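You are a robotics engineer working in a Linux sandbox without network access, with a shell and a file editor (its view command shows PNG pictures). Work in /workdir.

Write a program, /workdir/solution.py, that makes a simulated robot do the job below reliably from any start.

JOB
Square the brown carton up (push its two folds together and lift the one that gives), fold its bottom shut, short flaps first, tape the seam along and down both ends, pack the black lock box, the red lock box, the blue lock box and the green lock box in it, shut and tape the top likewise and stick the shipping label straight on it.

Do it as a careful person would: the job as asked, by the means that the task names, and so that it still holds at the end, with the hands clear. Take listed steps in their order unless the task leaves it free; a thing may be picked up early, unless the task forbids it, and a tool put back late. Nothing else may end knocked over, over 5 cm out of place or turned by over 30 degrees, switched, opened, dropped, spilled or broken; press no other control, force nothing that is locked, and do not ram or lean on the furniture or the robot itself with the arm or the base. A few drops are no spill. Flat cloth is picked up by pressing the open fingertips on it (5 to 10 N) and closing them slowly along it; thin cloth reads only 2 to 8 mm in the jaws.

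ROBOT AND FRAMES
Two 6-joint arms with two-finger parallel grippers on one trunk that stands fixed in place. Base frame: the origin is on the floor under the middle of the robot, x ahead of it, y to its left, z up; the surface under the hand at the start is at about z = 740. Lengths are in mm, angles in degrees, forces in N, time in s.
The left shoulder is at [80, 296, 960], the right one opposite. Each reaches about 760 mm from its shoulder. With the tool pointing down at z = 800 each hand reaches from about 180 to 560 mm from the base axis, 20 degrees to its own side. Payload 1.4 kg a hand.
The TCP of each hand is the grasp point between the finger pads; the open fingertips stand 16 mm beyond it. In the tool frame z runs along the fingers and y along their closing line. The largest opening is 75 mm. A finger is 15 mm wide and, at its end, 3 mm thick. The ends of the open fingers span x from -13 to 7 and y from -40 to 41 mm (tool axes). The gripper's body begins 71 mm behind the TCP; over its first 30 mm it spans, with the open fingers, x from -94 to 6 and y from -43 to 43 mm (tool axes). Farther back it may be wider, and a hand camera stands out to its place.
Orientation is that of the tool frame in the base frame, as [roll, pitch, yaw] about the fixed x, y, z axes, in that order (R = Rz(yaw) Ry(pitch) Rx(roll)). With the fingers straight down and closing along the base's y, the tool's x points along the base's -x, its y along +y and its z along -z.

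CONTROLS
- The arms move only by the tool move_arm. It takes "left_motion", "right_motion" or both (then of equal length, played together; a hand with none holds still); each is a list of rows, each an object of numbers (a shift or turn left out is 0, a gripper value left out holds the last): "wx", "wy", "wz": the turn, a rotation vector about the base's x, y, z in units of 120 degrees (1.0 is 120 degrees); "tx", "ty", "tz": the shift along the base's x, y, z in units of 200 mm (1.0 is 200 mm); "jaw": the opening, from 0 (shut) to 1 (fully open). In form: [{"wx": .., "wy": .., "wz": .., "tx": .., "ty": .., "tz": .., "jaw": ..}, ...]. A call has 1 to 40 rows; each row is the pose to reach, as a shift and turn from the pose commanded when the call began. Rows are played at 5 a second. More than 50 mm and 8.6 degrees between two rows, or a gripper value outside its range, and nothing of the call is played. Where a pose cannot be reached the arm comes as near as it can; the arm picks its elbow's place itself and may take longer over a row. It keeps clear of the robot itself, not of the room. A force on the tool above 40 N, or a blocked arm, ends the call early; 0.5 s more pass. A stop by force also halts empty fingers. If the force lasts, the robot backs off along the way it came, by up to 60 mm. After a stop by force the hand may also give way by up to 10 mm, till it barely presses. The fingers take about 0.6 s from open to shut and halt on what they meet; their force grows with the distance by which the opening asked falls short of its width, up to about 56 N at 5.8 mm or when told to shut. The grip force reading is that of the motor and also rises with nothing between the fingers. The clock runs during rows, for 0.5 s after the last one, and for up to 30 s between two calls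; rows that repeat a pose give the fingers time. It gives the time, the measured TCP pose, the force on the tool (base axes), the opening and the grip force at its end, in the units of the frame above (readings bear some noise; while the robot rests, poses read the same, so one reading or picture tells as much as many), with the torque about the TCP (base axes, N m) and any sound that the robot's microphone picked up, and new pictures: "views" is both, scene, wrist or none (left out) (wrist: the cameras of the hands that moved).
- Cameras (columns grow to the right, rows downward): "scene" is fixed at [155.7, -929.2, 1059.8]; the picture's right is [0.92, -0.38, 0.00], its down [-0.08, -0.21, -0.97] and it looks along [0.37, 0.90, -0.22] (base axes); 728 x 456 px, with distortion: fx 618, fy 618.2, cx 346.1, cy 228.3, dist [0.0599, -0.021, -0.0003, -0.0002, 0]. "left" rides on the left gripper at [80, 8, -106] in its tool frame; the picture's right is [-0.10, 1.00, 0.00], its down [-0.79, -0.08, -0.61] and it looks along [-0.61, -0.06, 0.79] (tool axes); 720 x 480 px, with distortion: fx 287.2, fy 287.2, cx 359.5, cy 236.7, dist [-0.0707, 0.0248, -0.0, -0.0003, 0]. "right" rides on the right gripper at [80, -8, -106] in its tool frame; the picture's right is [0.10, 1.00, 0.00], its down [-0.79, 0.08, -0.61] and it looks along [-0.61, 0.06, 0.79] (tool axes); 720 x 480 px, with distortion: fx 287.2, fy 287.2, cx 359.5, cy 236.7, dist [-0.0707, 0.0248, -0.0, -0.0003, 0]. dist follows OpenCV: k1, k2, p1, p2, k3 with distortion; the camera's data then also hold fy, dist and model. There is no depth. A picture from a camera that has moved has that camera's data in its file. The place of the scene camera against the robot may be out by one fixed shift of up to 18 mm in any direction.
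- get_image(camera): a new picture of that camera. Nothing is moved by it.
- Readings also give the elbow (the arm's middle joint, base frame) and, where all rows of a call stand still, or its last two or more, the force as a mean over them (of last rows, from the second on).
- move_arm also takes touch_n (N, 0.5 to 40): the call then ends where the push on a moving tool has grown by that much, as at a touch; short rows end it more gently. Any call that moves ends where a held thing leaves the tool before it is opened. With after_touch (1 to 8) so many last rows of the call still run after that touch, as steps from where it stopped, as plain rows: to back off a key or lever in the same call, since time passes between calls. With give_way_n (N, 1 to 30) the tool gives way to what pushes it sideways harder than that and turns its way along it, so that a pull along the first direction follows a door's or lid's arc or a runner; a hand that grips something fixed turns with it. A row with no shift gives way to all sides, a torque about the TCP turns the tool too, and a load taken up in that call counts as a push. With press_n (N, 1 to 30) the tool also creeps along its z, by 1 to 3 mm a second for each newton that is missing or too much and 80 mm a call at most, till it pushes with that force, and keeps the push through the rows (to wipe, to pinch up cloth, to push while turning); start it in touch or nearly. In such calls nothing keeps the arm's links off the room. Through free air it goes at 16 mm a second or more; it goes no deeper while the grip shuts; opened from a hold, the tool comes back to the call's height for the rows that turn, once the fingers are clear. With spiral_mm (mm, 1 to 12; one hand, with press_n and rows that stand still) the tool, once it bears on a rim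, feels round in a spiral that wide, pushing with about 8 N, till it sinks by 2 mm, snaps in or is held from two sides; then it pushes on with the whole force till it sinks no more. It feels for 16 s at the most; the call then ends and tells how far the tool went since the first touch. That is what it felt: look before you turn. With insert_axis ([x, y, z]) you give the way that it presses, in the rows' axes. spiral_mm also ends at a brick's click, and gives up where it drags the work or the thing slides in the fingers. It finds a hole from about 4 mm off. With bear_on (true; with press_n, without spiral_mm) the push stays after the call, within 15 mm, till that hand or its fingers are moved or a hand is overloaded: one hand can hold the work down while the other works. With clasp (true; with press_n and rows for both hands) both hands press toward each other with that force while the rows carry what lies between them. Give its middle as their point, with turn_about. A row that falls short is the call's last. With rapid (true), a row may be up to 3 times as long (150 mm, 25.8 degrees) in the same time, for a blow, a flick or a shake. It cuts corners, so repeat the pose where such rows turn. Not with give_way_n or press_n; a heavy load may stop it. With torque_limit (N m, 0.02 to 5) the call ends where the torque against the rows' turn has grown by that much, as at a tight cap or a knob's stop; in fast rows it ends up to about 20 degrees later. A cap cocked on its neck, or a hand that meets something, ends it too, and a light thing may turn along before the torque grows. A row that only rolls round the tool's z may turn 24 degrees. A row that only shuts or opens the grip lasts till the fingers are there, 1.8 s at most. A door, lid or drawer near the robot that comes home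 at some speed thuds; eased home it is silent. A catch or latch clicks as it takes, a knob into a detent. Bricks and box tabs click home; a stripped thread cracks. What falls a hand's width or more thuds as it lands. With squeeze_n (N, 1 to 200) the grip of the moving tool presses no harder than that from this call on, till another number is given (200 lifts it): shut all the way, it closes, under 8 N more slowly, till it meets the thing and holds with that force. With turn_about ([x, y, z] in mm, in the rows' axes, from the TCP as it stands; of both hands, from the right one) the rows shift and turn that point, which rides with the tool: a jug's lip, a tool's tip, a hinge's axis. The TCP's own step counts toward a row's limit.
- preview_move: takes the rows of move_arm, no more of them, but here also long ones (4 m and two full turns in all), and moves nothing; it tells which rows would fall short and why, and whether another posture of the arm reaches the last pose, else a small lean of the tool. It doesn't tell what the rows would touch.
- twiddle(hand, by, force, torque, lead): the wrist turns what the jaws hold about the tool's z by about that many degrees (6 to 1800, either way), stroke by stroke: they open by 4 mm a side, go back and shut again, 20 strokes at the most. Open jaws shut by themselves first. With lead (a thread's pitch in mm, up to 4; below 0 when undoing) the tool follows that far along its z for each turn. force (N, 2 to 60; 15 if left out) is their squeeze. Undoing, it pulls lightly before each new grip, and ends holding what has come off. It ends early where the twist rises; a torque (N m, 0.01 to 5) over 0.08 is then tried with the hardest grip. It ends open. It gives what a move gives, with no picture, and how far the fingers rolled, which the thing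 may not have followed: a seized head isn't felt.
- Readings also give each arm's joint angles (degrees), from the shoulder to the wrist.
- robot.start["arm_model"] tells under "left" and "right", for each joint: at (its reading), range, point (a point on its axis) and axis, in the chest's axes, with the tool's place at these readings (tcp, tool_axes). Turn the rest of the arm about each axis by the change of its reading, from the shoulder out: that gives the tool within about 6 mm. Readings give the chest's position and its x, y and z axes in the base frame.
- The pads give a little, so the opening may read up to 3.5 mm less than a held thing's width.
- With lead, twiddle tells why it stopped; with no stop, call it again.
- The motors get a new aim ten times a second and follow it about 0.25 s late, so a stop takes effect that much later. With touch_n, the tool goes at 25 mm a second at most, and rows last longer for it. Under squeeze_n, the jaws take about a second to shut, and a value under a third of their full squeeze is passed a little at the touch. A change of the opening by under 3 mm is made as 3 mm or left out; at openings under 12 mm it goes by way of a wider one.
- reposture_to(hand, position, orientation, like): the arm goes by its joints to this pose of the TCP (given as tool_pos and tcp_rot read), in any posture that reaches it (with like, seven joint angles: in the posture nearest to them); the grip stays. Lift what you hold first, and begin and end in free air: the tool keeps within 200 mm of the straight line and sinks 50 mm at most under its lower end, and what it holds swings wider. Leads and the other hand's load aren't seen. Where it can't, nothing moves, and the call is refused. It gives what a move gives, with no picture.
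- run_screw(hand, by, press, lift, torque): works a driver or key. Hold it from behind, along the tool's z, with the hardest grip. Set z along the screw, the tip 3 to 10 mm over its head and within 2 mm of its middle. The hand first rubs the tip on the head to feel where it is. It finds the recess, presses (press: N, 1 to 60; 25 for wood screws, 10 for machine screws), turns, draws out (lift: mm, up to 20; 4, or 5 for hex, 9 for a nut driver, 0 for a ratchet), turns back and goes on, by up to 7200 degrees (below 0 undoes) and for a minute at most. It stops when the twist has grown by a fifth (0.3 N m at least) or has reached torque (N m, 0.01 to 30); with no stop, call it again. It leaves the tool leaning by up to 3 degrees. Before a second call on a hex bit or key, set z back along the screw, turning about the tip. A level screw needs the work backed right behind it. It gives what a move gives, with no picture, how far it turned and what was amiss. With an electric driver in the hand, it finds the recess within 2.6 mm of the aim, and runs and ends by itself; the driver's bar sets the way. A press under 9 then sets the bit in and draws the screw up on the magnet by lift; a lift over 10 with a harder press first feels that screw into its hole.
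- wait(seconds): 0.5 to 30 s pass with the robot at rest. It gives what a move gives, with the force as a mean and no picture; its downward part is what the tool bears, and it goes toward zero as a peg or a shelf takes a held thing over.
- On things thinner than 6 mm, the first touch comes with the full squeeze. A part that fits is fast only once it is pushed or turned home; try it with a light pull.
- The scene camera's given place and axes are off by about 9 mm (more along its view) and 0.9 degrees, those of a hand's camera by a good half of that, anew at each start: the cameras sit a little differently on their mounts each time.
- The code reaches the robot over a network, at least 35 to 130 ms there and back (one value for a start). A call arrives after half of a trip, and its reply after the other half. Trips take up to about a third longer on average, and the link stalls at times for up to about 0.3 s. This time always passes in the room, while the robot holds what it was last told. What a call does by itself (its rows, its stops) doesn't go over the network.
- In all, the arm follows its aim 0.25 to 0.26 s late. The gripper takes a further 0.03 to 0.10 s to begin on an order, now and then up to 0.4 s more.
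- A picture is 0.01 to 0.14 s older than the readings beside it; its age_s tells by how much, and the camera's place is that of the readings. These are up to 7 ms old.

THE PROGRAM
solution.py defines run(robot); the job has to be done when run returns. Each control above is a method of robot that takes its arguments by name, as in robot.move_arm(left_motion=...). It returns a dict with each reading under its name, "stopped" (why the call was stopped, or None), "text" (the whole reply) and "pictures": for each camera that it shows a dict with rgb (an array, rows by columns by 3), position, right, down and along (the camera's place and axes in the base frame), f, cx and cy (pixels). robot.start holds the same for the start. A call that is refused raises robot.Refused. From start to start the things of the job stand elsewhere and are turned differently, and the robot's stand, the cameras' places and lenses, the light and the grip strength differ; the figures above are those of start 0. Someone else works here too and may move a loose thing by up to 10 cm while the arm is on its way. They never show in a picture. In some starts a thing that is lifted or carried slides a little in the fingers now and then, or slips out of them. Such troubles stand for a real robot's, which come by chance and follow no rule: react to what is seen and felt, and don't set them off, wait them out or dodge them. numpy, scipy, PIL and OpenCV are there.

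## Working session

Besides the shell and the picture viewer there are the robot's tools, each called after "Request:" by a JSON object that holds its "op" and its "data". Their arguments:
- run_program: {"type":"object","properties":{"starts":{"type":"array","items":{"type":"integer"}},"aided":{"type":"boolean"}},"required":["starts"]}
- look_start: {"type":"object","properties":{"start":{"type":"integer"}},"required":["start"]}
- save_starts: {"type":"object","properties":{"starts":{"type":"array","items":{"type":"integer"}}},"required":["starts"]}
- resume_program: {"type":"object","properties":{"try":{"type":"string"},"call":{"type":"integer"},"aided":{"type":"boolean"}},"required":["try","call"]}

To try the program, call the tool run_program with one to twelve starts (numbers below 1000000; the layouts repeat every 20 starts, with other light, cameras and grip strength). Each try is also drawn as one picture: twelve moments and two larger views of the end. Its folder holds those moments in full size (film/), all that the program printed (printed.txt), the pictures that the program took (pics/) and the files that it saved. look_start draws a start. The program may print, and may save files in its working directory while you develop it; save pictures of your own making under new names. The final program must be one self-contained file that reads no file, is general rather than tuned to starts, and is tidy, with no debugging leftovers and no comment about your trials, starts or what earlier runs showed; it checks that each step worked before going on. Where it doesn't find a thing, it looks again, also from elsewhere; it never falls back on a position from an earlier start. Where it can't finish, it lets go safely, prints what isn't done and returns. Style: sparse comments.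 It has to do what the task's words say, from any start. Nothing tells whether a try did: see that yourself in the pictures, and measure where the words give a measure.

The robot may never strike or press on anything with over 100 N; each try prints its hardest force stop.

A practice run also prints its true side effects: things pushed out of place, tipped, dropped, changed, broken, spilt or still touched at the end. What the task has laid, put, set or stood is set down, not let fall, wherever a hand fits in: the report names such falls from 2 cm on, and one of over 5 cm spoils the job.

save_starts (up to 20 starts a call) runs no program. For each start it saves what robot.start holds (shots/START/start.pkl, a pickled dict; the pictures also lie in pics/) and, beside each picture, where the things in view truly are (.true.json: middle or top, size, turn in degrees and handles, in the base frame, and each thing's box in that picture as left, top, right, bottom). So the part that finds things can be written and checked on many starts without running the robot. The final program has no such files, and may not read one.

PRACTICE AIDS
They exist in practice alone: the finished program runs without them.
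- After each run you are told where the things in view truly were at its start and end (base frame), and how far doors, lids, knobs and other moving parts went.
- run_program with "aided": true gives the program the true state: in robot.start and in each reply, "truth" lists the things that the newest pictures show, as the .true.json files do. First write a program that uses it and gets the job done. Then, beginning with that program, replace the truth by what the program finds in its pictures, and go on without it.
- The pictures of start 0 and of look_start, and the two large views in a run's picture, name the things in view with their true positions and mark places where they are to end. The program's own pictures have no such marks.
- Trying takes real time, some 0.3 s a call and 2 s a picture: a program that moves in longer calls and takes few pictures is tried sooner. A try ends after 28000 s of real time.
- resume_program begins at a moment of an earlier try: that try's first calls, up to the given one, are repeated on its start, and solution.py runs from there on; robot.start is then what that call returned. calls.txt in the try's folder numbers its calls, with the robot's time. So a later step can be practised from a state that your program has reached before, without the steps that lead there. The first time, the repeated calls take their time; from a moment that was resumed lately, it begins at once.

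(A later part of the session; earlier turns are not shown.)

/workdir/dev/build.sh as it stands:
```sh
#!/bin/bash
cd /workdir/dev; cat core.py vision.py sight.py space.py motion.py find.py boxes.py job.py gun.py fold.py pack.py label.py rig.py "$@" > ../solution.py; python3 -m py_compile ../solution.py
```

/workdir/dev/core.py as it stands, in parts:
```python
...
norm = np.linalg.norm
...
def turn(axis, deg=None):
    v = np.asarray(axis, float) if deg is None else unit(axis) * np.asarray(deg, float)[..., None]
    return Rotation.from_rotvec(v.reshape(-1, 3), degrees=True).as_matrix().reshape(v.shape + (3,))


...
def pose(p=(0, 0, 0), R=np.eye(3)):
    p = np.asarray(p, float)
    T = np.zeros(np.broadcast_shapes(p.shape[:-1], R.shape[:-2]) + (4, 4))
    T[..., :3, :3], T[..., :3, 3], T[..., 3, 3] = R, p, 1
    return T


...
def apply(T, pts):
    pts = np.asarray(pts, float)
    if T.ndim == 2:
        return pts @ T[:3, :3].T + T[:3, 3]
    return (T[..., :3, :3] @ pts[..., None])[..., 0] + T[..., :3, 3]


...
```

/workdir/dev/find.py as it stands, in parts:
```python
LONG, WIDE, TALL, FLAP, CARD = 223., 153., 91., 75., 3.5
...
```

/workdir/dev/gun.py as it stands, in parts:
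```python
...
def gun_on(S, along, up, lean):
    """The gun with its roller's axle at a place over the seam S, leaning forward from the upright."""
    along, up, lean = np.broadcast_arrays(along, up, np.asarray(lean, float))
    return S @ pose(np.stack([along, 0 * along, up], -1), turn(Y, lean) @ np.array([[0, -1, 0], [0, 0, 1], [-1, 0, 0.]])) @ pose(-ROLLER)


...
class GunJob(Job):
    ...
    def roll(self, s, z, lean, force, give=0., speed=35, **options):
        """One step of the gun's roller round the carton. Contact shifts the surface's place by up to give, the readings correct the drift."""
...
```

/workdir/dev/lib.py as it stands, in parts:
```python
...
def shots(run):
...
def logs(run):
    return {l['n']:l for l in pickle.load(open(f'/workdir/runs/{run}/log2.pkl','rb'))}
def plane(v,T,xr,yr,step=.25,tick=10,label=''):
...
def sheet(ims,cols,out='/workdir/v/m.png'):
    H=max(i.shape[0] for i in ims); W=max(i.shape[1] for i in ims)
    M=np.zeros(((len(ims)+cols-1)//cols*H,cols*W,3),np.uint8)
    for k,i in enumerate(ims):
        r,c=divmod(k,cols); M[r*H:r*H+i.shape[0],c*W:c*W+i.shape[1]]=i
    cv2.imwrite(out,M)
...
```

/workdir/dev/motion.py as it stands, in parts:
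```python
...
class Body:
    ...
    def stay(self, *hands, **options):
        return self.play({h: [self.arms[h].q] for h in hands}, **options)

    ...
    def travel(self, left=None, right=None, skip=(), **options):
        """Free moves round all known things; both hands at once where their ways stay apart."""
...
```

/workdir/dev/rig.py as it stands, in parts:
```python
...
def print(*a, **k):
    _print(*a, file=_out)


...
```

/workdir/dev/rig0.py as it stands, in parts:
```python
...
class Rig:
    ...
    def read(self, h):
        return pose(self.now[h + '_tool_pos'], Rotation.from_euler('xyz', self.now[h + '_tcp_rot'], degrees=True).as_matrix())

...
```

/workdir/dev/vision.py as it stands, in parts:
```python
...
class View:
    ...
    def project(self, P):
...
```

```bash
cd /workdir; sed -E 's/ K \[.*//; s/\| l .*\| r/| r/' runs/072_start5/out.txt | cut -c1-170; ls runs/072_start5
```

```text
resumed 325 789.7
#326 t=796.5 (24) | r [ 549.4 -243.5  775.7] err [-6.4  4.2 -4.4] F [ 0.4 -0.2 -0.3] w 21.9
#327 t=798.1 (28) | r [ 533.6 -229.7  764.5] err [-6.8  2.3 -4.1] F [ 0.9  0.5 -1.1] w 21.9
     327 -138 -62 0 F [-0.3 -1.  -1.1] err [ 7.6  3.2 -4. ] bias [ 0.   0.  -4.5] trim [-4.5 -1.9  2.4] slid -1.1
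#328 t=799.1 (31) | r [ 528.  -225.5  765.6] err [-10.    1.3  -5.3] F [ 0.1  2.  -1.8] w 21.9
     328 -127 -62 0 F [ 1.4 -1.4 -1.8] err [ 3.3  4.3 -2.9] bias [ 3.3  0.  -4.5] trim [-4.5 -4.5  4.1] slid -1.0
#329 t=800.7 (37) | r [ 528.8 -227.3  765.3] err [-7.2 -6.2 -7.3] F [-2.7  5.4 -1.1] w 21.9 heard: rip
     329 -125 -62 0 F [ 5.8 -1.9 -1.1] err [-0.9  5.  -3.2] bias [ 2.4  0.  -4.5] trim [-4.5 -7.5  6. ] slid -3.9
#330 t=801.8 (41) | r [ 528.6 -227.7  770. ] err [-12.3  -6.   -7.5] F [-2.5  5.5 -0.9] w 21.9 heard: rip
     330 -125 -59 0 F [ 5.7 -2.1 -0.9] err [-0.   5.5 -1.5] bias [ 2.4  0.  -4.5] trim [ -4.5 -10.8   6.9] slid -4.0
   gun 330 21.9 ('err', array([ 3.6, -3. , -3.3]), 8.3, 88) F [-2.5  5.5 -0.9]
#331 t=802.8 (45) | r [ 532.2 -224.3  775.9] err [-11.1  -4.8  -5.5] F [-2.6  5.3 -1. ] w 21.9
     331 -125 -56 0 F [ 5.6 -1.9 -1. ] err [-0.2  0.5  1.4] bias [ 2.2  0.  -4.5] trim [ -4.5 -11.1   6. ] slid -4.0
   gun 331 21.9 ('err', array([ 3.6, -3. , -3.3]), 8.9, 88) F [-2.6  5.3 -1. ]
#332 t=803.8 (49) | r [ 532.1 -224.1  777.9] err [-11.5  -4.7  -5.7] F [-2.5  5.3 -1. ] w 21.9 heard: snap, rip
     332 -125 -53 0 F [ 5.6 -1.9 -1. ] err [0.3 0.4 0.4] bias [ 2.5  0.  -4.5] trim [ -4.5 -11.3   5.8] slid -4.0
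   gun 332 21.9 ('err', array([ 2.8, -2.8, -3.5]), 8.4, 88) F [-2.5  5.3 -1. ]
#333 t=804.7 (53) | r [ 532.4 -223.9  781.1] err [-11.2  -4.9  -5.2] F [-2.3  5.5 -1.1] w 21.9
     333 -125 -50 0 F [ 5.6 -2.2 -1.1] err [-0.1  0.1  0.6] bias [ 2.5  0.  -4.5] trim [ -4.5 -11.4   5.4] slid -4.0
   gun 333 21.9 ('err', array([ 3.4, -2.5, -3.3]), 8.4, 88) F [-2.3  5.5 -1.1]
#334 t=805.8 (58) | r [ 532.7 -224.   783.7] err [-11.   -4.9  -5.3] F [-2.2  5.7 -1.3] w 21.9
     334 -125 -47 0 F [ 5.6 -2.4 -1.3] err [-0.2 -0.1  0.2] bias [ 2.3  0.  -4.5] trim [ -4.5 -11.3   5.3] slid -4.0
   gun 334 21.9 ('err', array([ 3.1, -3.7, -3.9]), 6.9, 88) F [-2.2  5.7 -1.3]
#335 t=806.8 (61) | r [ 532.7 -223.8  784. ] err [-11.1  -4.5  -7.9] F [-2.5  5.3 -0.9] w 21.9
     335 -125 -44 0 F [ 5.5 -1.9 -0.9] err [ 0.1 -0.2 -2.5] bias [ 2.4  0.  -4.5] trim [ -4.5 -11.2   6.9] slid -4.0
   gun 335 21.9 ('err', array([ 3.2, -2.8, -3.7]), 6.6, 88) F [-2.5  5.3 -0.9]
#336 t=807.7 (67) | r [ 532.6 -223.7  787.4] err [-11.   -4.4  -9. ] F [-2.5  5.2 -0.7] w 21.9 heard: rip
     336 -125 -41 0 F [ 5.5 -1.8 -0.7] err [-0.3 -0.2 -2.1] bias [ 2.1  0.  -4.5] trim [ -4.5 -11.1   8.1] slid -3.7
   gun 336 21.9 ('err', array([ 3.4, -2.8, -3.4]), 6.4, 88) F [-2.5  5.2 -0.7]
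#337 t=808.8 (70) | r [ 532.6 -224.   789.7] err [-10.9  -4.6 -11. ] F [-2.7  5.  -0.4] w 21.9
     337 -125 -38 0 F [ 5.5 -1.6 -0.4] err [-0.1 -0.1 -2.8] bias [ 2.   0.  -4.5] trim [ -4.5 -11.    9.8] slid -3.8
   gun 337 21.9 ('err', array([ 3.4, -3. , -4.1]), 5.5, 88) F [-2.7  5.  -0.4]
#338 t=809.8 (74) | r [ 532.8 -223.6  794.4] err [-10.7  -4.1 -11. ] F [-2.7  4.9 -0.3] w 21.9
     338 -125 -35 0 F [ 5.4 -1.5 -0.3] err [ 0.1 -0.5 -1.1] bias [ 2.1  0.  -4.5] trim [ -4.5 -10.7  10.5] slid -3.8
   gun 338 21.9 ('err', array([ 2.7, -3.7, -3.5]), 5.7, 88) F [-2.7  4.9 -0.3]
#339 t=810.8 (78) | r [ 532.7 -223.7  797.5] err [-10.5  -4.1 -11.5] F [-2.8  4.8 -0.2] w 21.9
     339 -125 -32 0 F [ 5.4 -1.4 -0.2] err [-0.1 -0.3 -1. ] bias [ 2.   0.  -4.5] trim [ -4.5 -10.5  11.1] slid -3.7
   gun 339 21.9 ('err', array([ 2.7, -3.8, -3.3]), 5.7, 88) F [-2.8  4.8 -0.2]
#340 t=811.8 (83) | r [ 532.8 -223.7  801.6] err [-10.3  -4.  -11. ] F [-2.7  4.9 -0.2] w 21.9
     340 -125 -29 0 F [ 5.4 -1.5 -0.2] err [-0.1 -0.4  0.1] bias [ 2.   0.  -4.5] trim [ -4.5 -10.3  11. ] slid -3.7
   gun 340 21.9 ('err', array([ 2.9, -3.8, -3.3]), 6.2, 88) F [-2.7  4.9 -0.2]
#341 t=812.9 (87) | r [ 532.8 -223.8  804.8] err [-10.2  -3.8 -10.7] F [-2.6  4.9 -0.3] w 21.9 heard: rip
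     341 -125 -26 0 F [ 5.4 -1.6 -0.3] err [ 0.  -0.3  0.3] bias [ 2.   0.  -4.5] trim [ -4.5 -10.1  10.8] slid -3.8
   gun 341 21.9 ('err', array([ 3. , -3.9, -3.1]), 5.6, 88) F [-2.6  4.9 -0.3]
#342 t=813.8 (91) | r [ 532.8 -223.7  807.1] err [-10.1  -3.6 -11.2] F [-2.7  4.8 -0.1] w 21.9
     342 -125 -23 0 F [ 5.3 -1.4 -0.1] err [ 0.1 -0.4 -0.4] bias [ 2.1  0.  -4.5] trim [-4.5 -9.9 11. ] slid -3.8
   gun 342 21.9 ('err', array([ 3. , -3.8, -3.8]), 5.5, 88) F [-2.7  4.8 -0.1]
#343 t=814.9 (95) | r [ 532.7 -223.7  811.3] err [-10.   -3.5 -10.3] F [-2.6  4.8 -0.1] w 21.9
     343 -125 -20 0 F [ 5.3 -1.5 -0.1] err [ 0.2 -0.2  0.8] bias [ 2.3  0.  -4.5] trim [-4.5 -9.7 10.5] slid -3.9
   gun 343 21.9 ('err', array([ 2.8, -3.7, -3.6]), 6.6, 88) F [-2.6  4.8 -0.1]
#344 t=815.8 (98) | r [ 532.6 -223.8  814.1] err [-9.9 -3.5 -9.9] F [-2.5  4.9 -0.2] w 21.9
     344 -125 -17 0 F [ 5.3 -1.7 -0.2] err [-0.  -0.2  0.6] bias [ 2.2  0.  -4.5] trim [-4.5 -9.6 10.2] slid -3.9
   gun 344 21.9 ('err', array([ 3. , -2.8, -3.8]), 6.4, 88) F [-2.5  4.9 -0.2]
#345 t=816.8 (101) | r [ 532.5 -223.9  815.6] err [-10.   -3.5 -11.1] F [-2.6  4.8  0. ] w 21.9
     345 -125 -14 0 F [ 5.3 -1.5  0. ] err [ 1.  -0.  -0.9] bias [ 2.5  0.  -4.5] trim [-4.5 -9.6 10.7] slid -4.9
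   gun 345 21.9 ('err', array([ 2.9, -2.9, -3.3]), 5.4, 88) F [-2.6  4.8  0. ]
#346 t=817.8 (103) | r [ 532.  -224.2  818.5] err [-11.   -3.3 -11.7] F [-2.7  4.7  0.2] w 21.9
     346 -125 -11 0 F [ 5.2 -1.4  0.2] err [ 0.9  0.6 -1. ] bias [ 2.8  0.  -4.5] trim [ -4.5 -10.   11.3] slid -4.9
   gun 346 21.9 ('err', array([ 2.7, -3.2, -3.5]), 5.3, 88) F [-2.7  4.7  0.2]
c329_left.png
c329_right.png
c329_scene.png
c333_left.png
c333_right.png
c333_scene.png
c336_left.png
c336_right.png
c336_scene.png
c340_left.png
c340_right.png
c340_scene.png
calls.txt
film
film.png
log2.pkl
out.txt
pics
printed.txt
shots.pkl
solution.py
```

```bash
cd /workdir/dev; cat > e46.py <<'E'


SRC = ('070_start5', None)


def main(g):
    self = g
    g.quiet = True
    self.seam = self.carton @ pose((TALL / 2 + 2) * Z, turn(Z, 90))
    self.bias, self.trim = np.array([2.4, 0, -4.5]), np.array([-4.5, -8, 4])
    self.travel(right=gun_on(self.seam, -160, -55, 0) @ self.grip)
    self.roll(-138, -71, 0, 0 * X)
    self.roll(-134, -71, 0, 0 * X)
    self.roll(-127, -71, 0, 1.5 * X, 8)
    self.roll(-125, -71, 0, 5.5 * X, 3)
    for z in range(-68, -37, 3):
        self.roll(-125, z, 0, 5.5 * X, .3)
    for y in (4, 8, 12, 4, 0):
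        self.bias[1] = y
        self.roll(-125, -38, 0, 5.5 * X, .3)
    for z in (-30, -20, -30, -40):
        self.roll(-125, z, 0, 5.5 * X, .3)
    g.stay('right', views='both')
E
./build.sh e46.py
```

```text
(no output)
```

Request:
{"op": "resume_program", "data": {"try": "070_start5", "call": 325, "aided": true}}

```text
start 5: the program ran to its end; ended at 823 s after 26 calls; force stops 0; side effects: ct carton back top is still touched; ct carton front top is still touched; ct gun is still touched; picture: runs/073_start5/film.png
truly, at the start (base frame, mm): brown carton middle [379.0, -85.0, 742.0], turned -77.0 degrees; black lock box middle [487.0, 115.0, 758.0], turned 34.0 degrees; brown carton inside top [341.0, -94.0, 818.0], turned -77.0 degrees; red lock box middle [404.0, 296.0, 758.0], turned -128.0 degrees; blue lock box middle [698.0, 78.0, 758.0], turned -35.0 degrees; green lock box middle [550.0, 336.0, 758.0], turned -113.0 degrees; shipping label middle [682.0, 259.0, 815.0], turned -101.0 degrees; brown carton left bottom flap middle [294.0, -69.0, 748.0], turned to 0.0 degrees (shut 90.0, open 0.0); brown carton front bottom flap middle [297.0, -104.0, 742.0], turned to 0.0 degrees (shut 90.0, open 0.0); brown carton left wall middle [371.0, -51.0, 748.0], turned to 2.0 degrees (shut 90.0, open 0.0); brown carton left top flap middle [449.0, -33.0, 748.0], turned to 0.0 degrees (shut 90.0, open 0.0); brown carton front top flap middle [461.0, -67.0, 742.0], turned to 0.0 degrees (shut 90.0, open 0.0); brown carton back bottom flap middle [331.0, -250.0, 751.0], turned to 0.0 degrees (shut 90.0, open 0.0); brown carton back wall middle [412.0, -231.0, 751.0], turned to 178.0 degrees (shut 90.0, open 0.0); brown carton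 right bottom flap middle [342.0, -283.0, 744.0], turned to -0.0 degrees (shut 90.0, open 0.0); brown carton right wall middle [420.0, -266.0, 744.0], turned to 2.0 degrees (shut 90.0, open 0.0)
truly, at the end (base frame, mm): brown carton middle [497.0, -80.0, 787.0], turned -47.0 degrees; shipping label middle [682.0, 259.0, 815.0], turned -101.0 degrees; brown carton left top flap middle [388.0, -78.0, 829.0], turned to 90.0 degrees (shut 90.0, open 0.0); brown carton back top flap middle [410.0, -156.0, 833.0], turned to 90.3 degrees (shut 90.0, open 0.0); brown carton front top flap middle [469.0, -106.0, 833.0], turned to 90.3 degrees (shut 90.0, open 0.0); blue tape gun middle [569.0, -257.0, 945.0], turned 160.0 degrees; brown carton left wall middle [363.0, -50.0, 787.0], turned to 91.4 degrees (shut 90.0, open 0.0); brown carton back wall middle [382.0, -182.0, 787.0], turned to 88.6 degrees (shut 90.0, open 0.0); brown carton right top flap middle [491.0, -184.0, 829.0], turned to 90.0 degrees (shut 90.0, open 0.0); brown carton right wall middle [516.0, -213.0, 787.0], turned to 91.4 degrees (shut 90.0, open 0.0); carton leaflet middle [939.0, -119.0, 873.0], turned -87.0 degrees
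truly, parts that move: brown carton left bottom flap turns from 90 (shut) to 0 (open) degrees: 0 at the start, 0 to 0 on the way, 0 at the end; brown carton front bottom flap turns from 90 (shut) to 0 (open) degrees: 0 at the start, 0 to 0 on the way, 0 at the end; brown carton left wall turns from 90 (shut) to 0 (open) degrees: 2 at the start, 2 to 91.4 on the way, 91.4 at the end; brown carton left top flap turns from 90 (shut) to 0 (open) degrees: 0 at the start, 0 to 90 on the way, 90 at the end; brown carton front top flap turns from 90 (shut) to 0 (open) degrees: 0 at the start, 0 to 90.3 on the way, 90.3 at the end; brown carton back bottom flap turns from 90 (shut) to 0 (open) degrees: 0 at the start, 0 to 0 on the way, 0 at the end; brown carton back wall turns from 90 (shut) to 0 (open) degrees: 178 at the start, 88.6 to 178 on the way, 88.6 at the end; brown carton right bottom flap turns from 90 (shut) to 0 (open) degrees: -0 at the start, -0 to -0 on the way, -0 at the end
```

```bash
cd /workdir; sed -E 's/ K \[.*//; s/\| l .*\| r/| r/; s/err .*heard/heard/' runs/073_start5/out.txt | cut -c1-110
```

```text
resumed 325 789.7
     327 -138 -71 0 F [-0.4 -0.8 -0.6] err [ 3.8 -4.  -1. ] bias [ 2.4  0.  -4.5] trim [-6.8 -5.6  4.6] slid -
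     328 -134 -71 0 F [-0.3 -1.1 -0.9] err [-1.2 -1.5  0.2] bias [ 2.4  0.  -4.5] trim [-6.1 -4.7  4.5] slid -
     329 -127 -71 0 F [ 1.3 -1.3 -1.7] err [ 1.5  0.5 -0.1] bias [ 3.9  0.  -4.5] trim [-6.1 -5.   4.5] slid -
#330 t=801.9 (41) | r [ 531.7 -225.1  758.9] heard: rip
     330 -125 -71 0 F [ 5.6 -1.6 -1.3] err [-1.   1.4 -0.6] bias [ 2.9  0.  -4.5] trim [-6.1 -5.9  4.9] slid -
     331 -125 -68 0 F [ 5.4 -1.3 -0.3] err [-0.3  2.5 -1. ] bias [ 2.6  0.  -4.5] trim [-6.1 -7.4  5.5] slid -
     332 -125 -65 0 F [ 5.5 -1.4 -0.5] err [ 0.2  2.4 -2. ] bias [ 2.8  0.  -4.5] trim [-6.1 -8.8  6.7] slid -
     333 -125 -62 0 F [ 5.5 -1.7 -0.8] err [ 0.1  1.6 -1.2] bias [ 2.9  0.  -4.5] trim [-6.1 -9.8  7.4] slid -
#334 t=805.8 (55) | r [ 532.4 -224.6  771.7] heard: rip
     334 -125 -59 0 F [ 5.5 -2.  -1.1] err [-0.1  0.5  0.2] bias [ 2.8  0.  -4.5] trim [ -6.1 -10.1   7.3] sli
     335 -125 -56 0 F [ 5.4 -1.8 -0.5] err [ 0.1  0.5 -1. ] bias [ 2.9  0.  -4.5] trim [ -6.1 -10.4   7.9] sli
     336 -125 -53 0 F [ 5.4 -1.6 -0.4] err [-0.2  0.3 -2.1] bias [ 2.7  0.  -4.5] trim [ -6.1 -10.6   9.2] sli
#337 t=808.7 (66) | r [ 532.4 -224.4  777.9] heard: snap, rip
     337 -125 -50 0 F [ 5.4 -1.5 -0.2] err [-0.1  0.4 -2.6] bias [ 2.6  0.  -4.5] trim [ -6.1 -10.8  10.8] sli
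     338 -125 -47 0 F [ 5.4 -1.5 -0.1] err [ 0.   0.4 -0. ] bias [ 2.6  0.  -4.5] trim [ -6.1 -11.1  10.8] sli
#339 t=810.7 (74) | r [ 532.4 -224.5  786.5] heard: rip
     339 -125 -44 0 F [ 5.4 -1.7 -0.3] err [-0.1  0.5 -0. ] bias [ 2.5  0.  -4.5] trim [ -6.1 -11.4  10.8] sli
     340 -125 -41 0 F [ 5.4 -1.7 -0.3] err [-0.1  0.1 -0.6] bias [ 2.4  0.  -4.5] trim [ -6.1 -11.4  11.1] sli
     341 -125 -38 0 F [ 5.4 -1.7 -0.3] err [-0.1 -0.2  0. ] bias [ 2.3  0.  -4.5] trim [ -6.1 -11.3  11.1] sli
     342 -125 -38 0 F [ 5.1 -1.2  0.4] err [ 0.8 -3.3  3.2] bias [ 2.6  4.  -4.5] trim [-6.1 -9.4  9.2] slid -
     343 -125 -38 0 F [ 5.1 -1.2 -0.2] err [ 0.1 -4.2  4.3] bias [ 2.7  8.  -4.5] trim [-6.1 -6.9  6.6] slid -
     344 -125 -38 0 F [ 5.2 -1.1 -0.9] err [ 1.4 -2.6  3.7] bias [ 3.  10.  -4.5] trim [-6.1 -5.3  4.4] slid -
     345 -125 -38 0 F [ 5.5 -2.5 -2.3] err [0.2 4.1 3.3] bias [ 3.1  4.  -4.5] trim [-6.1 -7.8  2.4] slid -4.7
     346 -125 -38 0 F [ 5.6 -2.5 -2.1] err [-0.5  2.4  0.8] bias [ 2.8  0.  -4.5] trim [-6.1 -9.2  1.9] slid -
     347 -125 -30 0 F [ 5.5 -2.  -1. ] err [ 0.2  2.2 -3.5] bias [ 3.   0.  -4.5] trim [ -6.1 -10.5   4. ] sli
#348 t=820.1 (110) | r [ 532.2 -224.3  806.7] heard: rip
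     348 -125 -20 0 F [ 5.4 -1.8 -0.8] err [-0.   0.5 -3.8] bias [ 3.   0.  -4.5] trim [ -6.1 -10.8   6.3] sli
     349 -125 -30 0 F [ 5.4 -2.1 -1.4] err [-0.2 -1.6  3.9] bias [ 2.8  0.  -4.5] trim [-6.1 -9.8  3.9] slid -
#350 t=822.4 (117) | r [ 535.  -222.1  794.9] heard: rip
     350 -125 -40 0 F [ 5.4 -1.6 -1.6] err [-0.3 -3.1  4.4] bias [ 2.6  0.  -4.5] trim [-6.1 -8.   1.3] slid -
```

```bash
cd /workdir; ls v | head -80; cat > /tmp/lf.py <<'E'
exec(open('/workdir/dev/lib.py').read())
import glob
best=[]
for run in ('066_start5','066_start16','066_start19','066_start8','066_start0','071_start5','069_start5'):
    S=shots(run); L=logs(run); F=L[max(L)]['memo'].get('leaflet')
    if F is None: continue
    T=F@pose([0,-98,2],turn(X,60))
    c=apply(T,[0,150,0])
    for k,v in S.items():
        u=v.project(apply(T,[[x,y,0] for x in (-150,0,150) for y in (50,150,250)]))
        ok=((u[:,0]>0)&(u[:,0]<720)&(u[:,1]>0)&(u[:,1]<350)).mean()
        best.append((norm(v.T[:3,3]-c)/max(ok,.01)**2,run,k,v,T))
best.sort(key=lambda b:b[0])
print([(round(b[0]),b[1],b[2]) for b in best[:6]])
sheet([plane(b[3],b[4],(-210,210),(0,300),.5,1000) for b in best[:4]],2)
E
python3 /tmp/lf.py
```

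```text
m.png
n.png
s0.png
scenes0.png
scenes12.png
scenes16.png
scenes4.png
scenes8.png
[(432, '069_start5', (234, 'l')), (433, '069_start5', (228, 'l')), (461, '066_start16', (10, 'r')), (472, '066_start16', (184, 'r')), (474, '066_start16', (15, 'l')), (492, '066_start16', (8, 'r'))]
```

View /workdir/v/m.png

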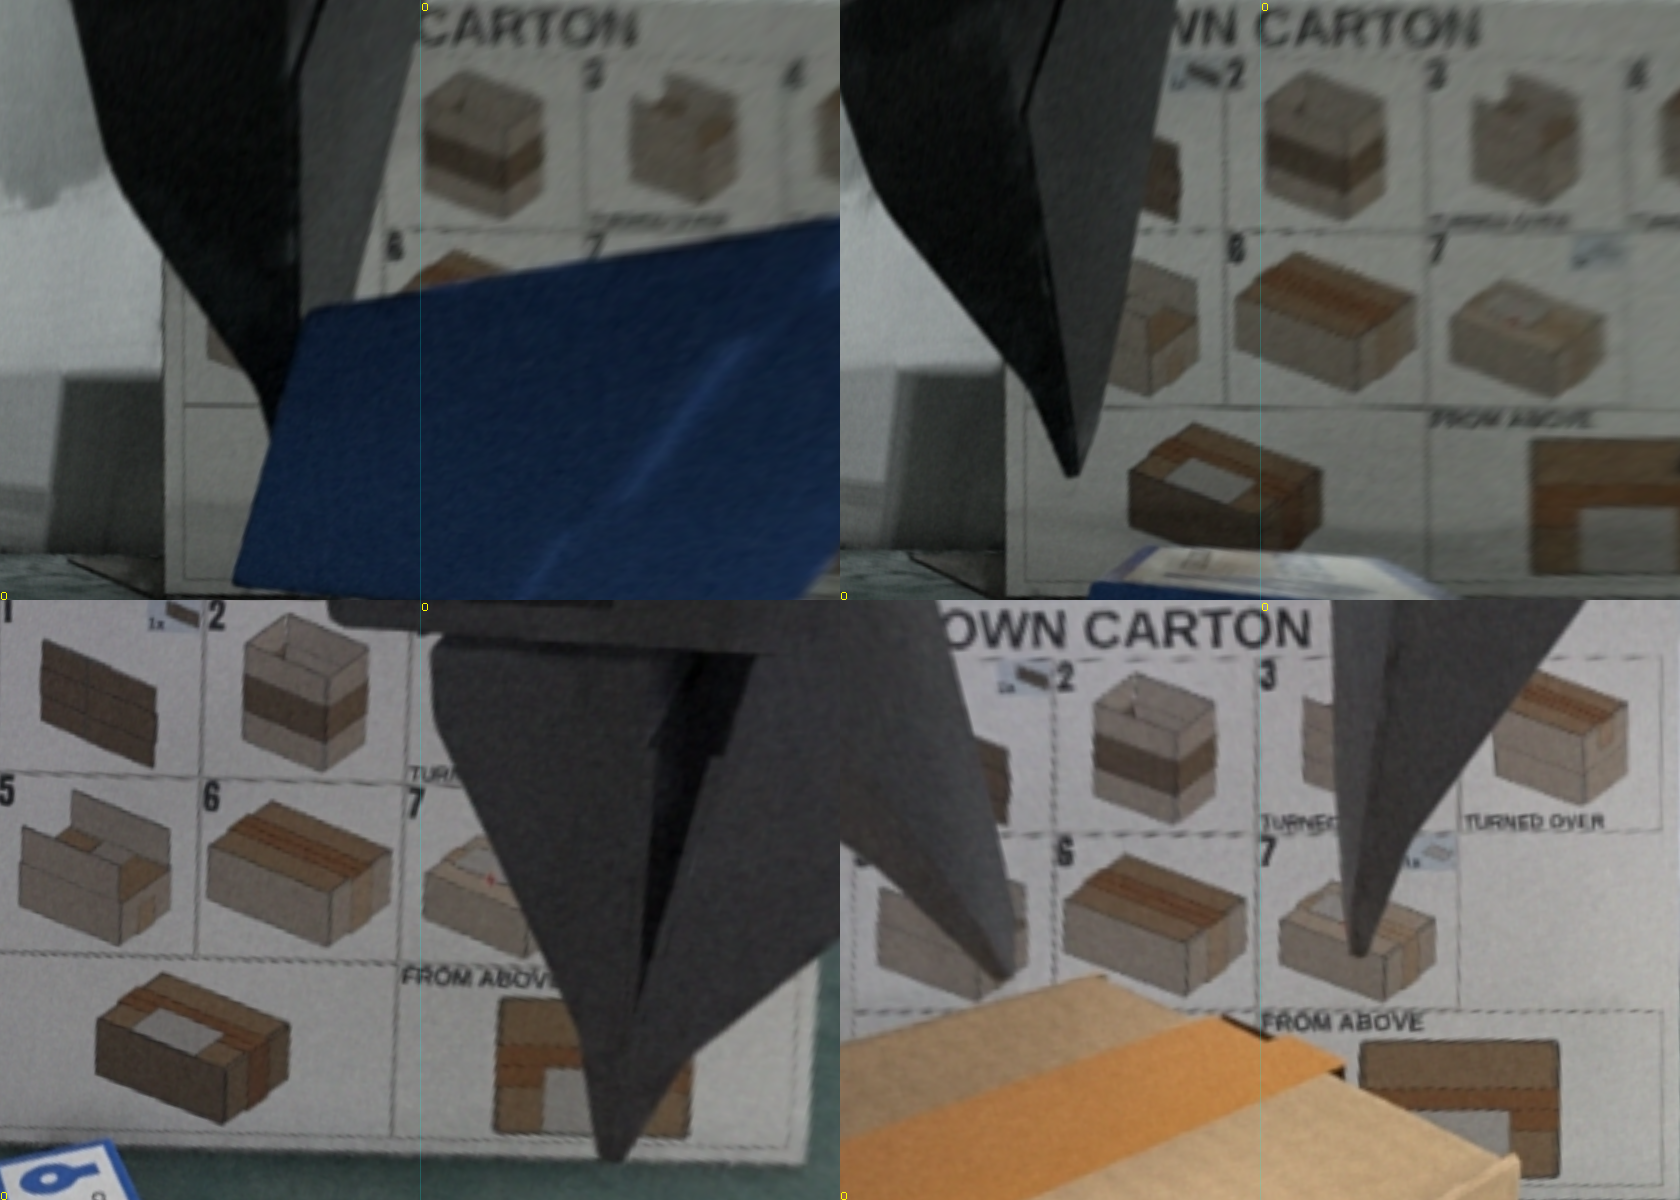

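```bash
cd /workdir; sed -E 's/ K \[.*//; s/\| l .*\| r/| r/; s/err .*heard/heard/' runs/066_start8/out.txt | grep -A22 -E "^ +138 " | cut -c1-130; echo;  sed -E 's/ K \[.*//; s/\| l .*\| r/| r/; s/err .*heard/heard/' runs/066_start16/out.txt | grep -A12 -E "^ +141 " | cut -c1-130; cat dev/fold.py
```

```text
     138 133 14 44 F [0.1 0.4 0.3] err [ 6.  -4.8 -0.6] bias [ 5.3  0.  -8. ] trim [ 2.1 -2.   1.2]
     139 135 -8 46 F [-0.4 -0.3 -3.5] err [-5.1 -5.2 20.2] bias [ 0.  0. -8.] trim [  5.1   1.1 -10.9]
#140 t=344.9 (715) | r [324.9 -56.5 910.2] heard: rip
     140 126 -8 47 F [-0.7  0.1 -4.6] err [-20.1   6.2  18.2] bias [-8.  0. -8.] trim [  5.1  -2.6 -12. ]
#141 t=346.6 (719) | r [ 340.5 -103.   908.7] heard: snap
     141 125 -8 47 F [ 0.4  2.  -0.8] err [-54.9  28.5  16.7] bias [-10.   0.  -8.] trim [  5.1 -12.  -12. ]
#142 t=348.0 (722) | r [ 351.3 -108.1  907.5] heard: rip
     142 125 -25 47 F [ 0.3  1.3 -2.9] err [-64.2  24.6  32.5] bias [-10.   0.  -8.] trim [  5.1 -12.  -12. ]
     143 125 -45 47 F [-0.7  1.1 -6.2] err [-72.4  26.9  51.6] bias [-10.   0.  -8.] trim [  5.1 -12.  -12. ]
#144 t=350.9 (729) | r [ 355.4 -149.4  898.8] heard: rip
     144 125 -65 47 F [ 0.8 -0.  -6.7] err [-96.   51.1  63.8] bias [-10.   0.  -8.] trim [  5.1 -12.  -12. ]
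#145 t=352.4 (733) | r [ 358.1 -155.2  887.4] heard: snap
     145 125 -65 41 F [ 0.1 -3.  -6.6] err [-102.1   53.3   52.4] bias [-10.   0.  -8.] trim [  5.1 -12.  -12. ]
     146 135 -65 41 F [11.  -1.  -4.4] err [-107.3   52.9   50.9] bias [-10.   0.  -8.] trim [ 12. -12. -12.]
#147 t=356.1 (743) | r [289.6  -8.7 948.5] heard: rip
#149 t=365.2 (763) | r [ 574.2 -460.8  809. ] heard: snap
   gun 149 21.8 ('err', array([-2.6, -2.5,  0.7]), -1.4, 2) F [ 0.3 -0.1 -0.2]
  found 154 blue tape gun [ 441.1 -535.4   54.7] [(0.99, 1175)] err [-1.4  3.3 -0.2] 
  found 155 carton [304.3 -24.9 860.5] 26.4 shear -1.5 [90. 90. 88. 90.] [(0.09, 305), (0.87, 2174), (0.41, 1241), (0.23, 772), (0
    
lay 63.05648931750784 [(-30, 37, 225), (-45, 58, 15)] [(21.306489317507843, 279), (21.75, 217)]
   stays [-1.1 -3.1 -0.3] 0.89 2038
  found 158 carton [304.3 -24.9 860.5] 26.4 shear -1.5 [90. 90. 88. 90.] [(0.89, 2038)] err [ 0.6 -0.2 -0.8 -0.2]

     141 -127 -65 0 F [ 1.3 -0.2  0. ] err [1.5 0.2 1.4] bias [1.5 0.  0. ] trim [-0.5 -0.3  1.5]
     142 -125 -65 0 F [5.7 0.2 0.9] err [-5.8 -0.  -0.7] bias [-1.5  0.   0. ] trim [-0.5 -0.3  1.9]
#143 t=348.4 (670) | r [ 519.9 -220.2  861.7] heard: rip
     143 -125 -45 0 F [5.7 0.9 1.5] err [-2.9 -0.1 -1.3] bias [-2.5  0.   0. ] trim [-0.5 -0.2  2.7]
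#144 t=349.8 (674) | r [ 520.3 -219.3  882.5] heard: rip
     144 -125 -25 0 F [5.7 1.1 1.1] err [-1.6 -1.  -0.5] bias [-3.5  0.   0. ] trim [-0.5  0.4  2.9]
#145 t=351.4 (679) | r [ 460.1 -174.8  916.1] heard: rip
     145 -125 -4 0 F [ 1.3 -0.5 -1.3] err [74.   5.5 12.1] bias [-3.5  0.   0. ] trim [-0.5 -2.9 -4.3]
#146 t=353.2 (686) | r [ 522.9 -215.4  904.7] heard: snap, rip
     146 -126 -2 1 F [-0.1  0.6 -0.1] err [ 1.1 -5.6 -1.3] bias [-3.5  0.   0. ] trim [-1.2  0.5 -3.5]
     147 -122 19 2 F [-0.1  0.3  0.4] err [ 0.  -0.4 -6. ] bias [-3.5  0.   0. ] trim [-1.2  0.7  0.1]
     148 -100 19 4 F [-0.1 -0.1 -0. ] err [-1.3  0.  -0. ] bias [-3.5  0.   0. ] trim [-0.4  0.7  0.1]
     149 -98 13 5 F [-0.2 -0.6 -2.4] err [ 3.1  4.3 -4.3] bias [-3.5  0.  -4.3] trim [-2.2 -1.9  0.1]


SHORT_STEPS = np.array([-22, -22, 0, 20, 35, 50, 70, 90, 105, 118])
LONG_STEPS = np.array([-15, -15, 0, 15, 30, 44, 58, 74, 90])
PINCH_STEPS = np.array([0, 15, 27, 38, 45, 52])
HOLD_STEPS, HOLD_WIDTH = np.array([10, 10, 28, 45, 60, 75, 90]), 40
SPREAD = 70
FOOT = np.array([-52, 0, -16.5])
SHORT_FLAPS = ('carton inside', 'carton flap 090', 'carton flap 270')


class FoldJob(GunJob):
    def set_flaps(self, *flaps):
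        self.put_carton(self.carton, flaps, self.below)

    def flap_ways(self, side, angles, along, both=False):
        """Ways of pushing a flap through these angles with the shut fingertips, or both spread along it, and how good each is."""
        inward, sideways, roll, change = combinations(np.arange(-40, 41, 10), [0] if both else np.arange(-45, 46, 15),
                                                      np.arange(0, 360, 180 if both else 30), [0, .5])
        lean = 1 - change[:, None] * np.clip(angles / angles[-1], 0, 1)
        R = turn(Y, inward[:, None] * lean) @ turn(X, sideways[:, None] * lean) @ (DOWN @ turn(Z, roll))[:, None]
        ways = self.on_flap(side, angles, along, self.carton[:3, :3] @ turn(Z, side) @ R)
        ways[:, 0, 2, 3] += 45
        self.info = np.c_[inward, sideways, roll, change]
        return ways, -np.abs(inward - 25 + angles[2]) / 6 - np.abs(sideways) / 15

    def foot_ways(self, side):
        """Ways of pressing both short flaps down with the long edge of the fingers, leaving room for one long flap."""
        lean, way_round, skew, x = combinations(np.arange(-40, 41, 10), [90, -90], [-20, -10, 0, 10, 20], [-10, -20, -30])
        R = turn(Y, lean) @ turn(Z, way_round + skew) @ DOWN @ turn(Y, 34)
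        feet = self.carton @ pose(R=turn(Z, side)) @ tip_at(x[:, None] * X + (TALL / 2 - 8) * Z, R, FOOT)
        self.info = np.c_[lean, way_round, skew, x]
        return shifted(feet[:, None], np.array([95, 45, 0, 0, 0, 0, 30, 95])[:, None] * Z), -np.abs(lean) / 10 - np.abs(skew) / 10

    def pinch_ways(self, side):
        """Ways of taking a flap by a corner, turning it inward and letting it go."""
        end, y, swing, roll = combinations([1, -1], [70, 80, 90, 98], np.arange(30, 81, 10), [90, -90])
        grips = pose(np.c_[0 * y, end * y, 0 * y + 56], turn(X, -end * swing) @ DOWN @ turn(Z, roll))
        ways = self.carton @ flap_pose(side, np.r_[0, PINCH_STEPS, PINCH_STEPS[2]]) @ grips[:, None]
        ways[:, [0, -1]] = ways[:, [0, -1]] @ pose(-65 * Z)
        self.info = np.c_[end, y, swing, roll]
        return ways, -np.abs(y - 80) / 10

    def hold_ways(self, side):
        """Ways of pressing the last flap down and holding both, a finger on either side of the seam."""
        tilt, way_round, y = combinations(np.arange(20, 61, 5), [90, -90], [40, 50, 60, 70, 80])
        R = self.carton[:3, :3] @ turn(-X, tilt) @ turn(Z, way_round) @ DOWN
        tips = apply(self.carton @ flap_pose(side, HOLD_STEPS), [3.5, 0, 55]) - (HOLD_WIDTH / 2 + 1.5) * self.carton[:3, :3] @ heading(side)
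        tips[0, 2] += 45
        self.hinfo = np.c_[tilt, way_round, y]
        return tip_at(tips + y[:, None, None] * self.carton[:3, 1], R[:, None], [0, 0, 15]), -np.abs(tilt - 45) / 10 - y / 3

    def plan_long(self):
        options, flaps = [], self.flaps.values()
        for side in (0, 180):
            ways, bonus = self.pinch_ways(side); wi = self.info
            feet, ease = self.foot_ways(side); fi = self.info
            self.set_flaps(-5, 98, -5, 98)
            ranks = {'left': self.ranked('left', ways, ('carton inside', f'carton flap {side:03}'), 4, bonus, most=6, count=80)}
            self.set_flaps(*np.roll([42, 90, -10, 90], side // 90))
            ranks['right'] = self.ranked('right', feet, SHORT_FLAPS, 0, ease, most=8, count=40)
            score, i, j = self.pair({'right': feet, 'left': ways[:, [0, 1, 1, 2, 3, 4, 4, 4]]}, ranks)
            if i is not None:
                options.append((score, side, ways[i], feet[j], wi[i], fi[j]))
        self.set_flaps(*flaps)
        return sorted(options, key=lambda o: -o[0])

    def bear(self, side, angle, force):
        return -force * (self.carton @ flap_pose(side, angle))[:3, 0]

    def plan_short(self):
        ways, ranks, info = {}, {}, {}
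        for h, side in zip(HANDS, (90, 270)):
            ways[h], bonus = self.flap_ways(side, SHORT_STEPS, 0, h == 'left')
            ranks[h] = self.ranked(h, ways[h], SHORT_FLAPS, SPREAD * (h == 'left'), bonus, count=60)
            info[h] = self.info
        score, i, j = self.pair(ways, ranks, (SPREAD, 0))
        if i is None:
            raise Failed('no room to fold the short flaps')
        print('short', score, info['left'][i], info['right'][j])
        return {'left': ways['left'][i], 'right': ways['right'][j]}

    def fold_short(self):
        """Both short flaps are pushed over at once, so that the forces cancel; spread fingers keep the walls square."""
        for attempt in range(4):
            ways = self.plan_short()
            at = lambda k: {h: ways[h][k] for h in HANDS}
            if self.arrive(at(0), self.find_carton, jaw={'left': SPREAD, 'right': 0}):
                break
        else:
            raise Failed('the carton does not stay in its place')
        self.go(**at(1), speed=80)
        self.go(**at(2), speed=40)
        for k, force in enumerate((4.5, 4.5, 4.5, 3.5, 2.5, 2.5, 2.5), 3):
            push = {h: self.bear(side, SHORT_STEPS[k], force) for h, side in zip(HANDS, (90, 270))}
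            self.go(**at(k), speed=45, push=push, hold=1 + 15 * (k == len(SHORT_STEPS) - 1))
            self.state(self.count, SHORT_STEPS[k], *[apply(inv(self.arms[h].goal), self.arms[h].tip) - TIP for h in HANDS], self.left.exerted(), self.right.exerted())
        self.go(**at([8, 7, 6]), speed=70, push={h: 0 * Z for h in HANDS})
        self.go(**{h: self.above(h, 60) for h in HANDS})
        self.set_flaps(0, 70, 0, 70)
        self.find_carton()

    def fold_long(self):
        """The right hand keeps the short flaps down while the left turns a long one over them; then the last one follows."""
        for attempt in range(4):
            options = self.plan_long()
            if not options:
                raise Failed('no room to fold the long flaps')
            score, side, pinch, foot = options[0][:4]
            print(score, side, *options[0][4:])
            if self.arrive({'left': pinch[0], 'right': foot[0]}, self.find_carton, jaw={'right': 0, 'left': 30}):
                break
        else:
            raise Failed('the carton does not stay in its place')
        self.right.point = FOOT
        self.go(left=pinch[1], right=foot[1], speed=60)
        self.go(left=pinch[1], right=foot[2], speed=40, push={'right': -4 * Z}, jaw={'left': 0}, squeeze_n=40, hold=2)
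        self.state(self.count, 'foot', self.right.exerted())
        self.go(left=pinch[2:5], spin=20, push={'left': -3 * Z}, hold=1)
        self.go(right=foot[-1], speed=80, push={'right': 0 * Z})
        self.right.point = TIP
        self.go(left=pinch[5:7], spin=20)
        self.state(self.count, 'turned')
        self.set_flaps(*np.roll([PINCH_STEPS[-1], 88, 0, 88], side // 90))
        way, hold = self.plan_last(side)
        self.push_last(180 - side, way)
        self.go(left=pinch[5:2:-1], spin=25, push={'left': 0 * Z})
        self.stay('left', jaw={'left': 26}, hold=2)
        self.go(left=pinch[7], speed=60)
        self.state(self.count, 'let go')
        self.set_flaps(*np.roll([28, 90, 90, 90], side // 90))
        self.hold_shut(side, self.carton @ hold)
        self.go(right=self.above('right', 60), push={'right': 0 * Z})
        self.state(self.count, 'held', self.left.exerted())
        self.find_carton(hands=('right',))

    def plan_last(self, side):
        """In the carton's frame: the right fingertips' way on the flap opposite, and the left ones' way to hold both down."""
        other = 180 - side
        y = np.interp(LONG_STEPS, [45, 90], [0, 1])
        ways, bonus = zip(*[self.flap_ways(other, LONG_STEPS, (a + (b - a) * y) * (1 - other / 90)) for a, b in ((20, -20), (0, -20), (-20, -35))])
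        ways, bonus = np.concatenate(ways), np.concatenate([b - 2 * k for k, b in enumerate(bonus)])
        ranks = {'right': self.ranked('right', ways, SHORT_FLAPS + (f'carton flap {other:03}', f'carton wall {other}'), 0, bonus, False, 8, 120)}
        holds, bonus = self.hold_ways(side)
        ranks['left'] = self.ranked('left', holds, 'carton', HOLD_WIDTH, bonus)
        score, i, j = self.pair({'left': holds, 'right': ways[:, [-1] * len(HOLD_STEPS)]}, ranks, (HOLD_WIDTH, 0))
        if i is None:
            raise Failed('no room to fold the last flap')
        print('last', score, self.hinfo[i], self.info[j % len(self.info)], j // len(self.info))
        return inv(self.carton) @ ways[j], inv(self.carton) @ holds[i]

    def push_last(self, side, way):
        """The fingertips stay a little ahead of the flap and press harder where it lags. The left hand's pinch tells how the carton yields."""
        pinch, force, k = self.left.goal, 7., 3
        grip, across = apply(inv(self.carton), self.left.tip), self.carton[:3, 0] @ self.left.now[:3, :3]
        self.travel(right=self.carton @ way[0])
        self.go(right=self.carton @ way[1], speed=80)
        self.go(right=self.carton @ way[2], speed=40)
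        for step in range(12):
            push = self.bear(side, LONG_STEPS[k], force)
            self.go(left=pinch, right=self.carton @ way[k], speed=45, push={'right': push, 'left': -push * [1, 1, 0] - 3 * Z}, hold=1)
            K = place([*self.left.tip[:2], bearing(self.left.now[:3, :3] @ across)], self.carton[2, 3]) @ pose(grip * [-1, -1, 0])
            self.put_carton(K, self.flaps.values(), self.below)
            x, y, z = apply(inv(self.carton @ flap_pose(side, LONG_STEPS[k])), apply(self.right.now, [-1.5, 0, 12]))
            lag = np.degrees(np.arctan2(x - 6, z))
            self.state(self.count, LONG_STEPS[k], 'lag', round(lag), 'r', round(z), round(force, 1), placing(self.carton), self.left.exerted(), self.right.exerted())
            force = np.clip(force + lag / 6, 6, 12)
            k += lag < 8
            if k == len(way):
                return self.stay('right', push={'right': -10 * Z})
        raise Failed('the last flap does not fold')

    def hold_shut(self, side, way):
        self.travel(left=way[0], jaw={'left': HOLD_WIDTH})
        self.go(left=way[1:3], speed=60)
        for k, force in enumerate((3.5, 6, 6.5), 3):
            self.go(left=way[k], speed=45, push={'left': self.bear(side, HOLD_STEPS[k], force)})
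            self.state(self.count, self.left.exerted())
        self.go(left=way[-1], speed=30, push={'left': -15 * Z}, hold=2)
        self.set_flaps(90, 90, 90, 90)
```

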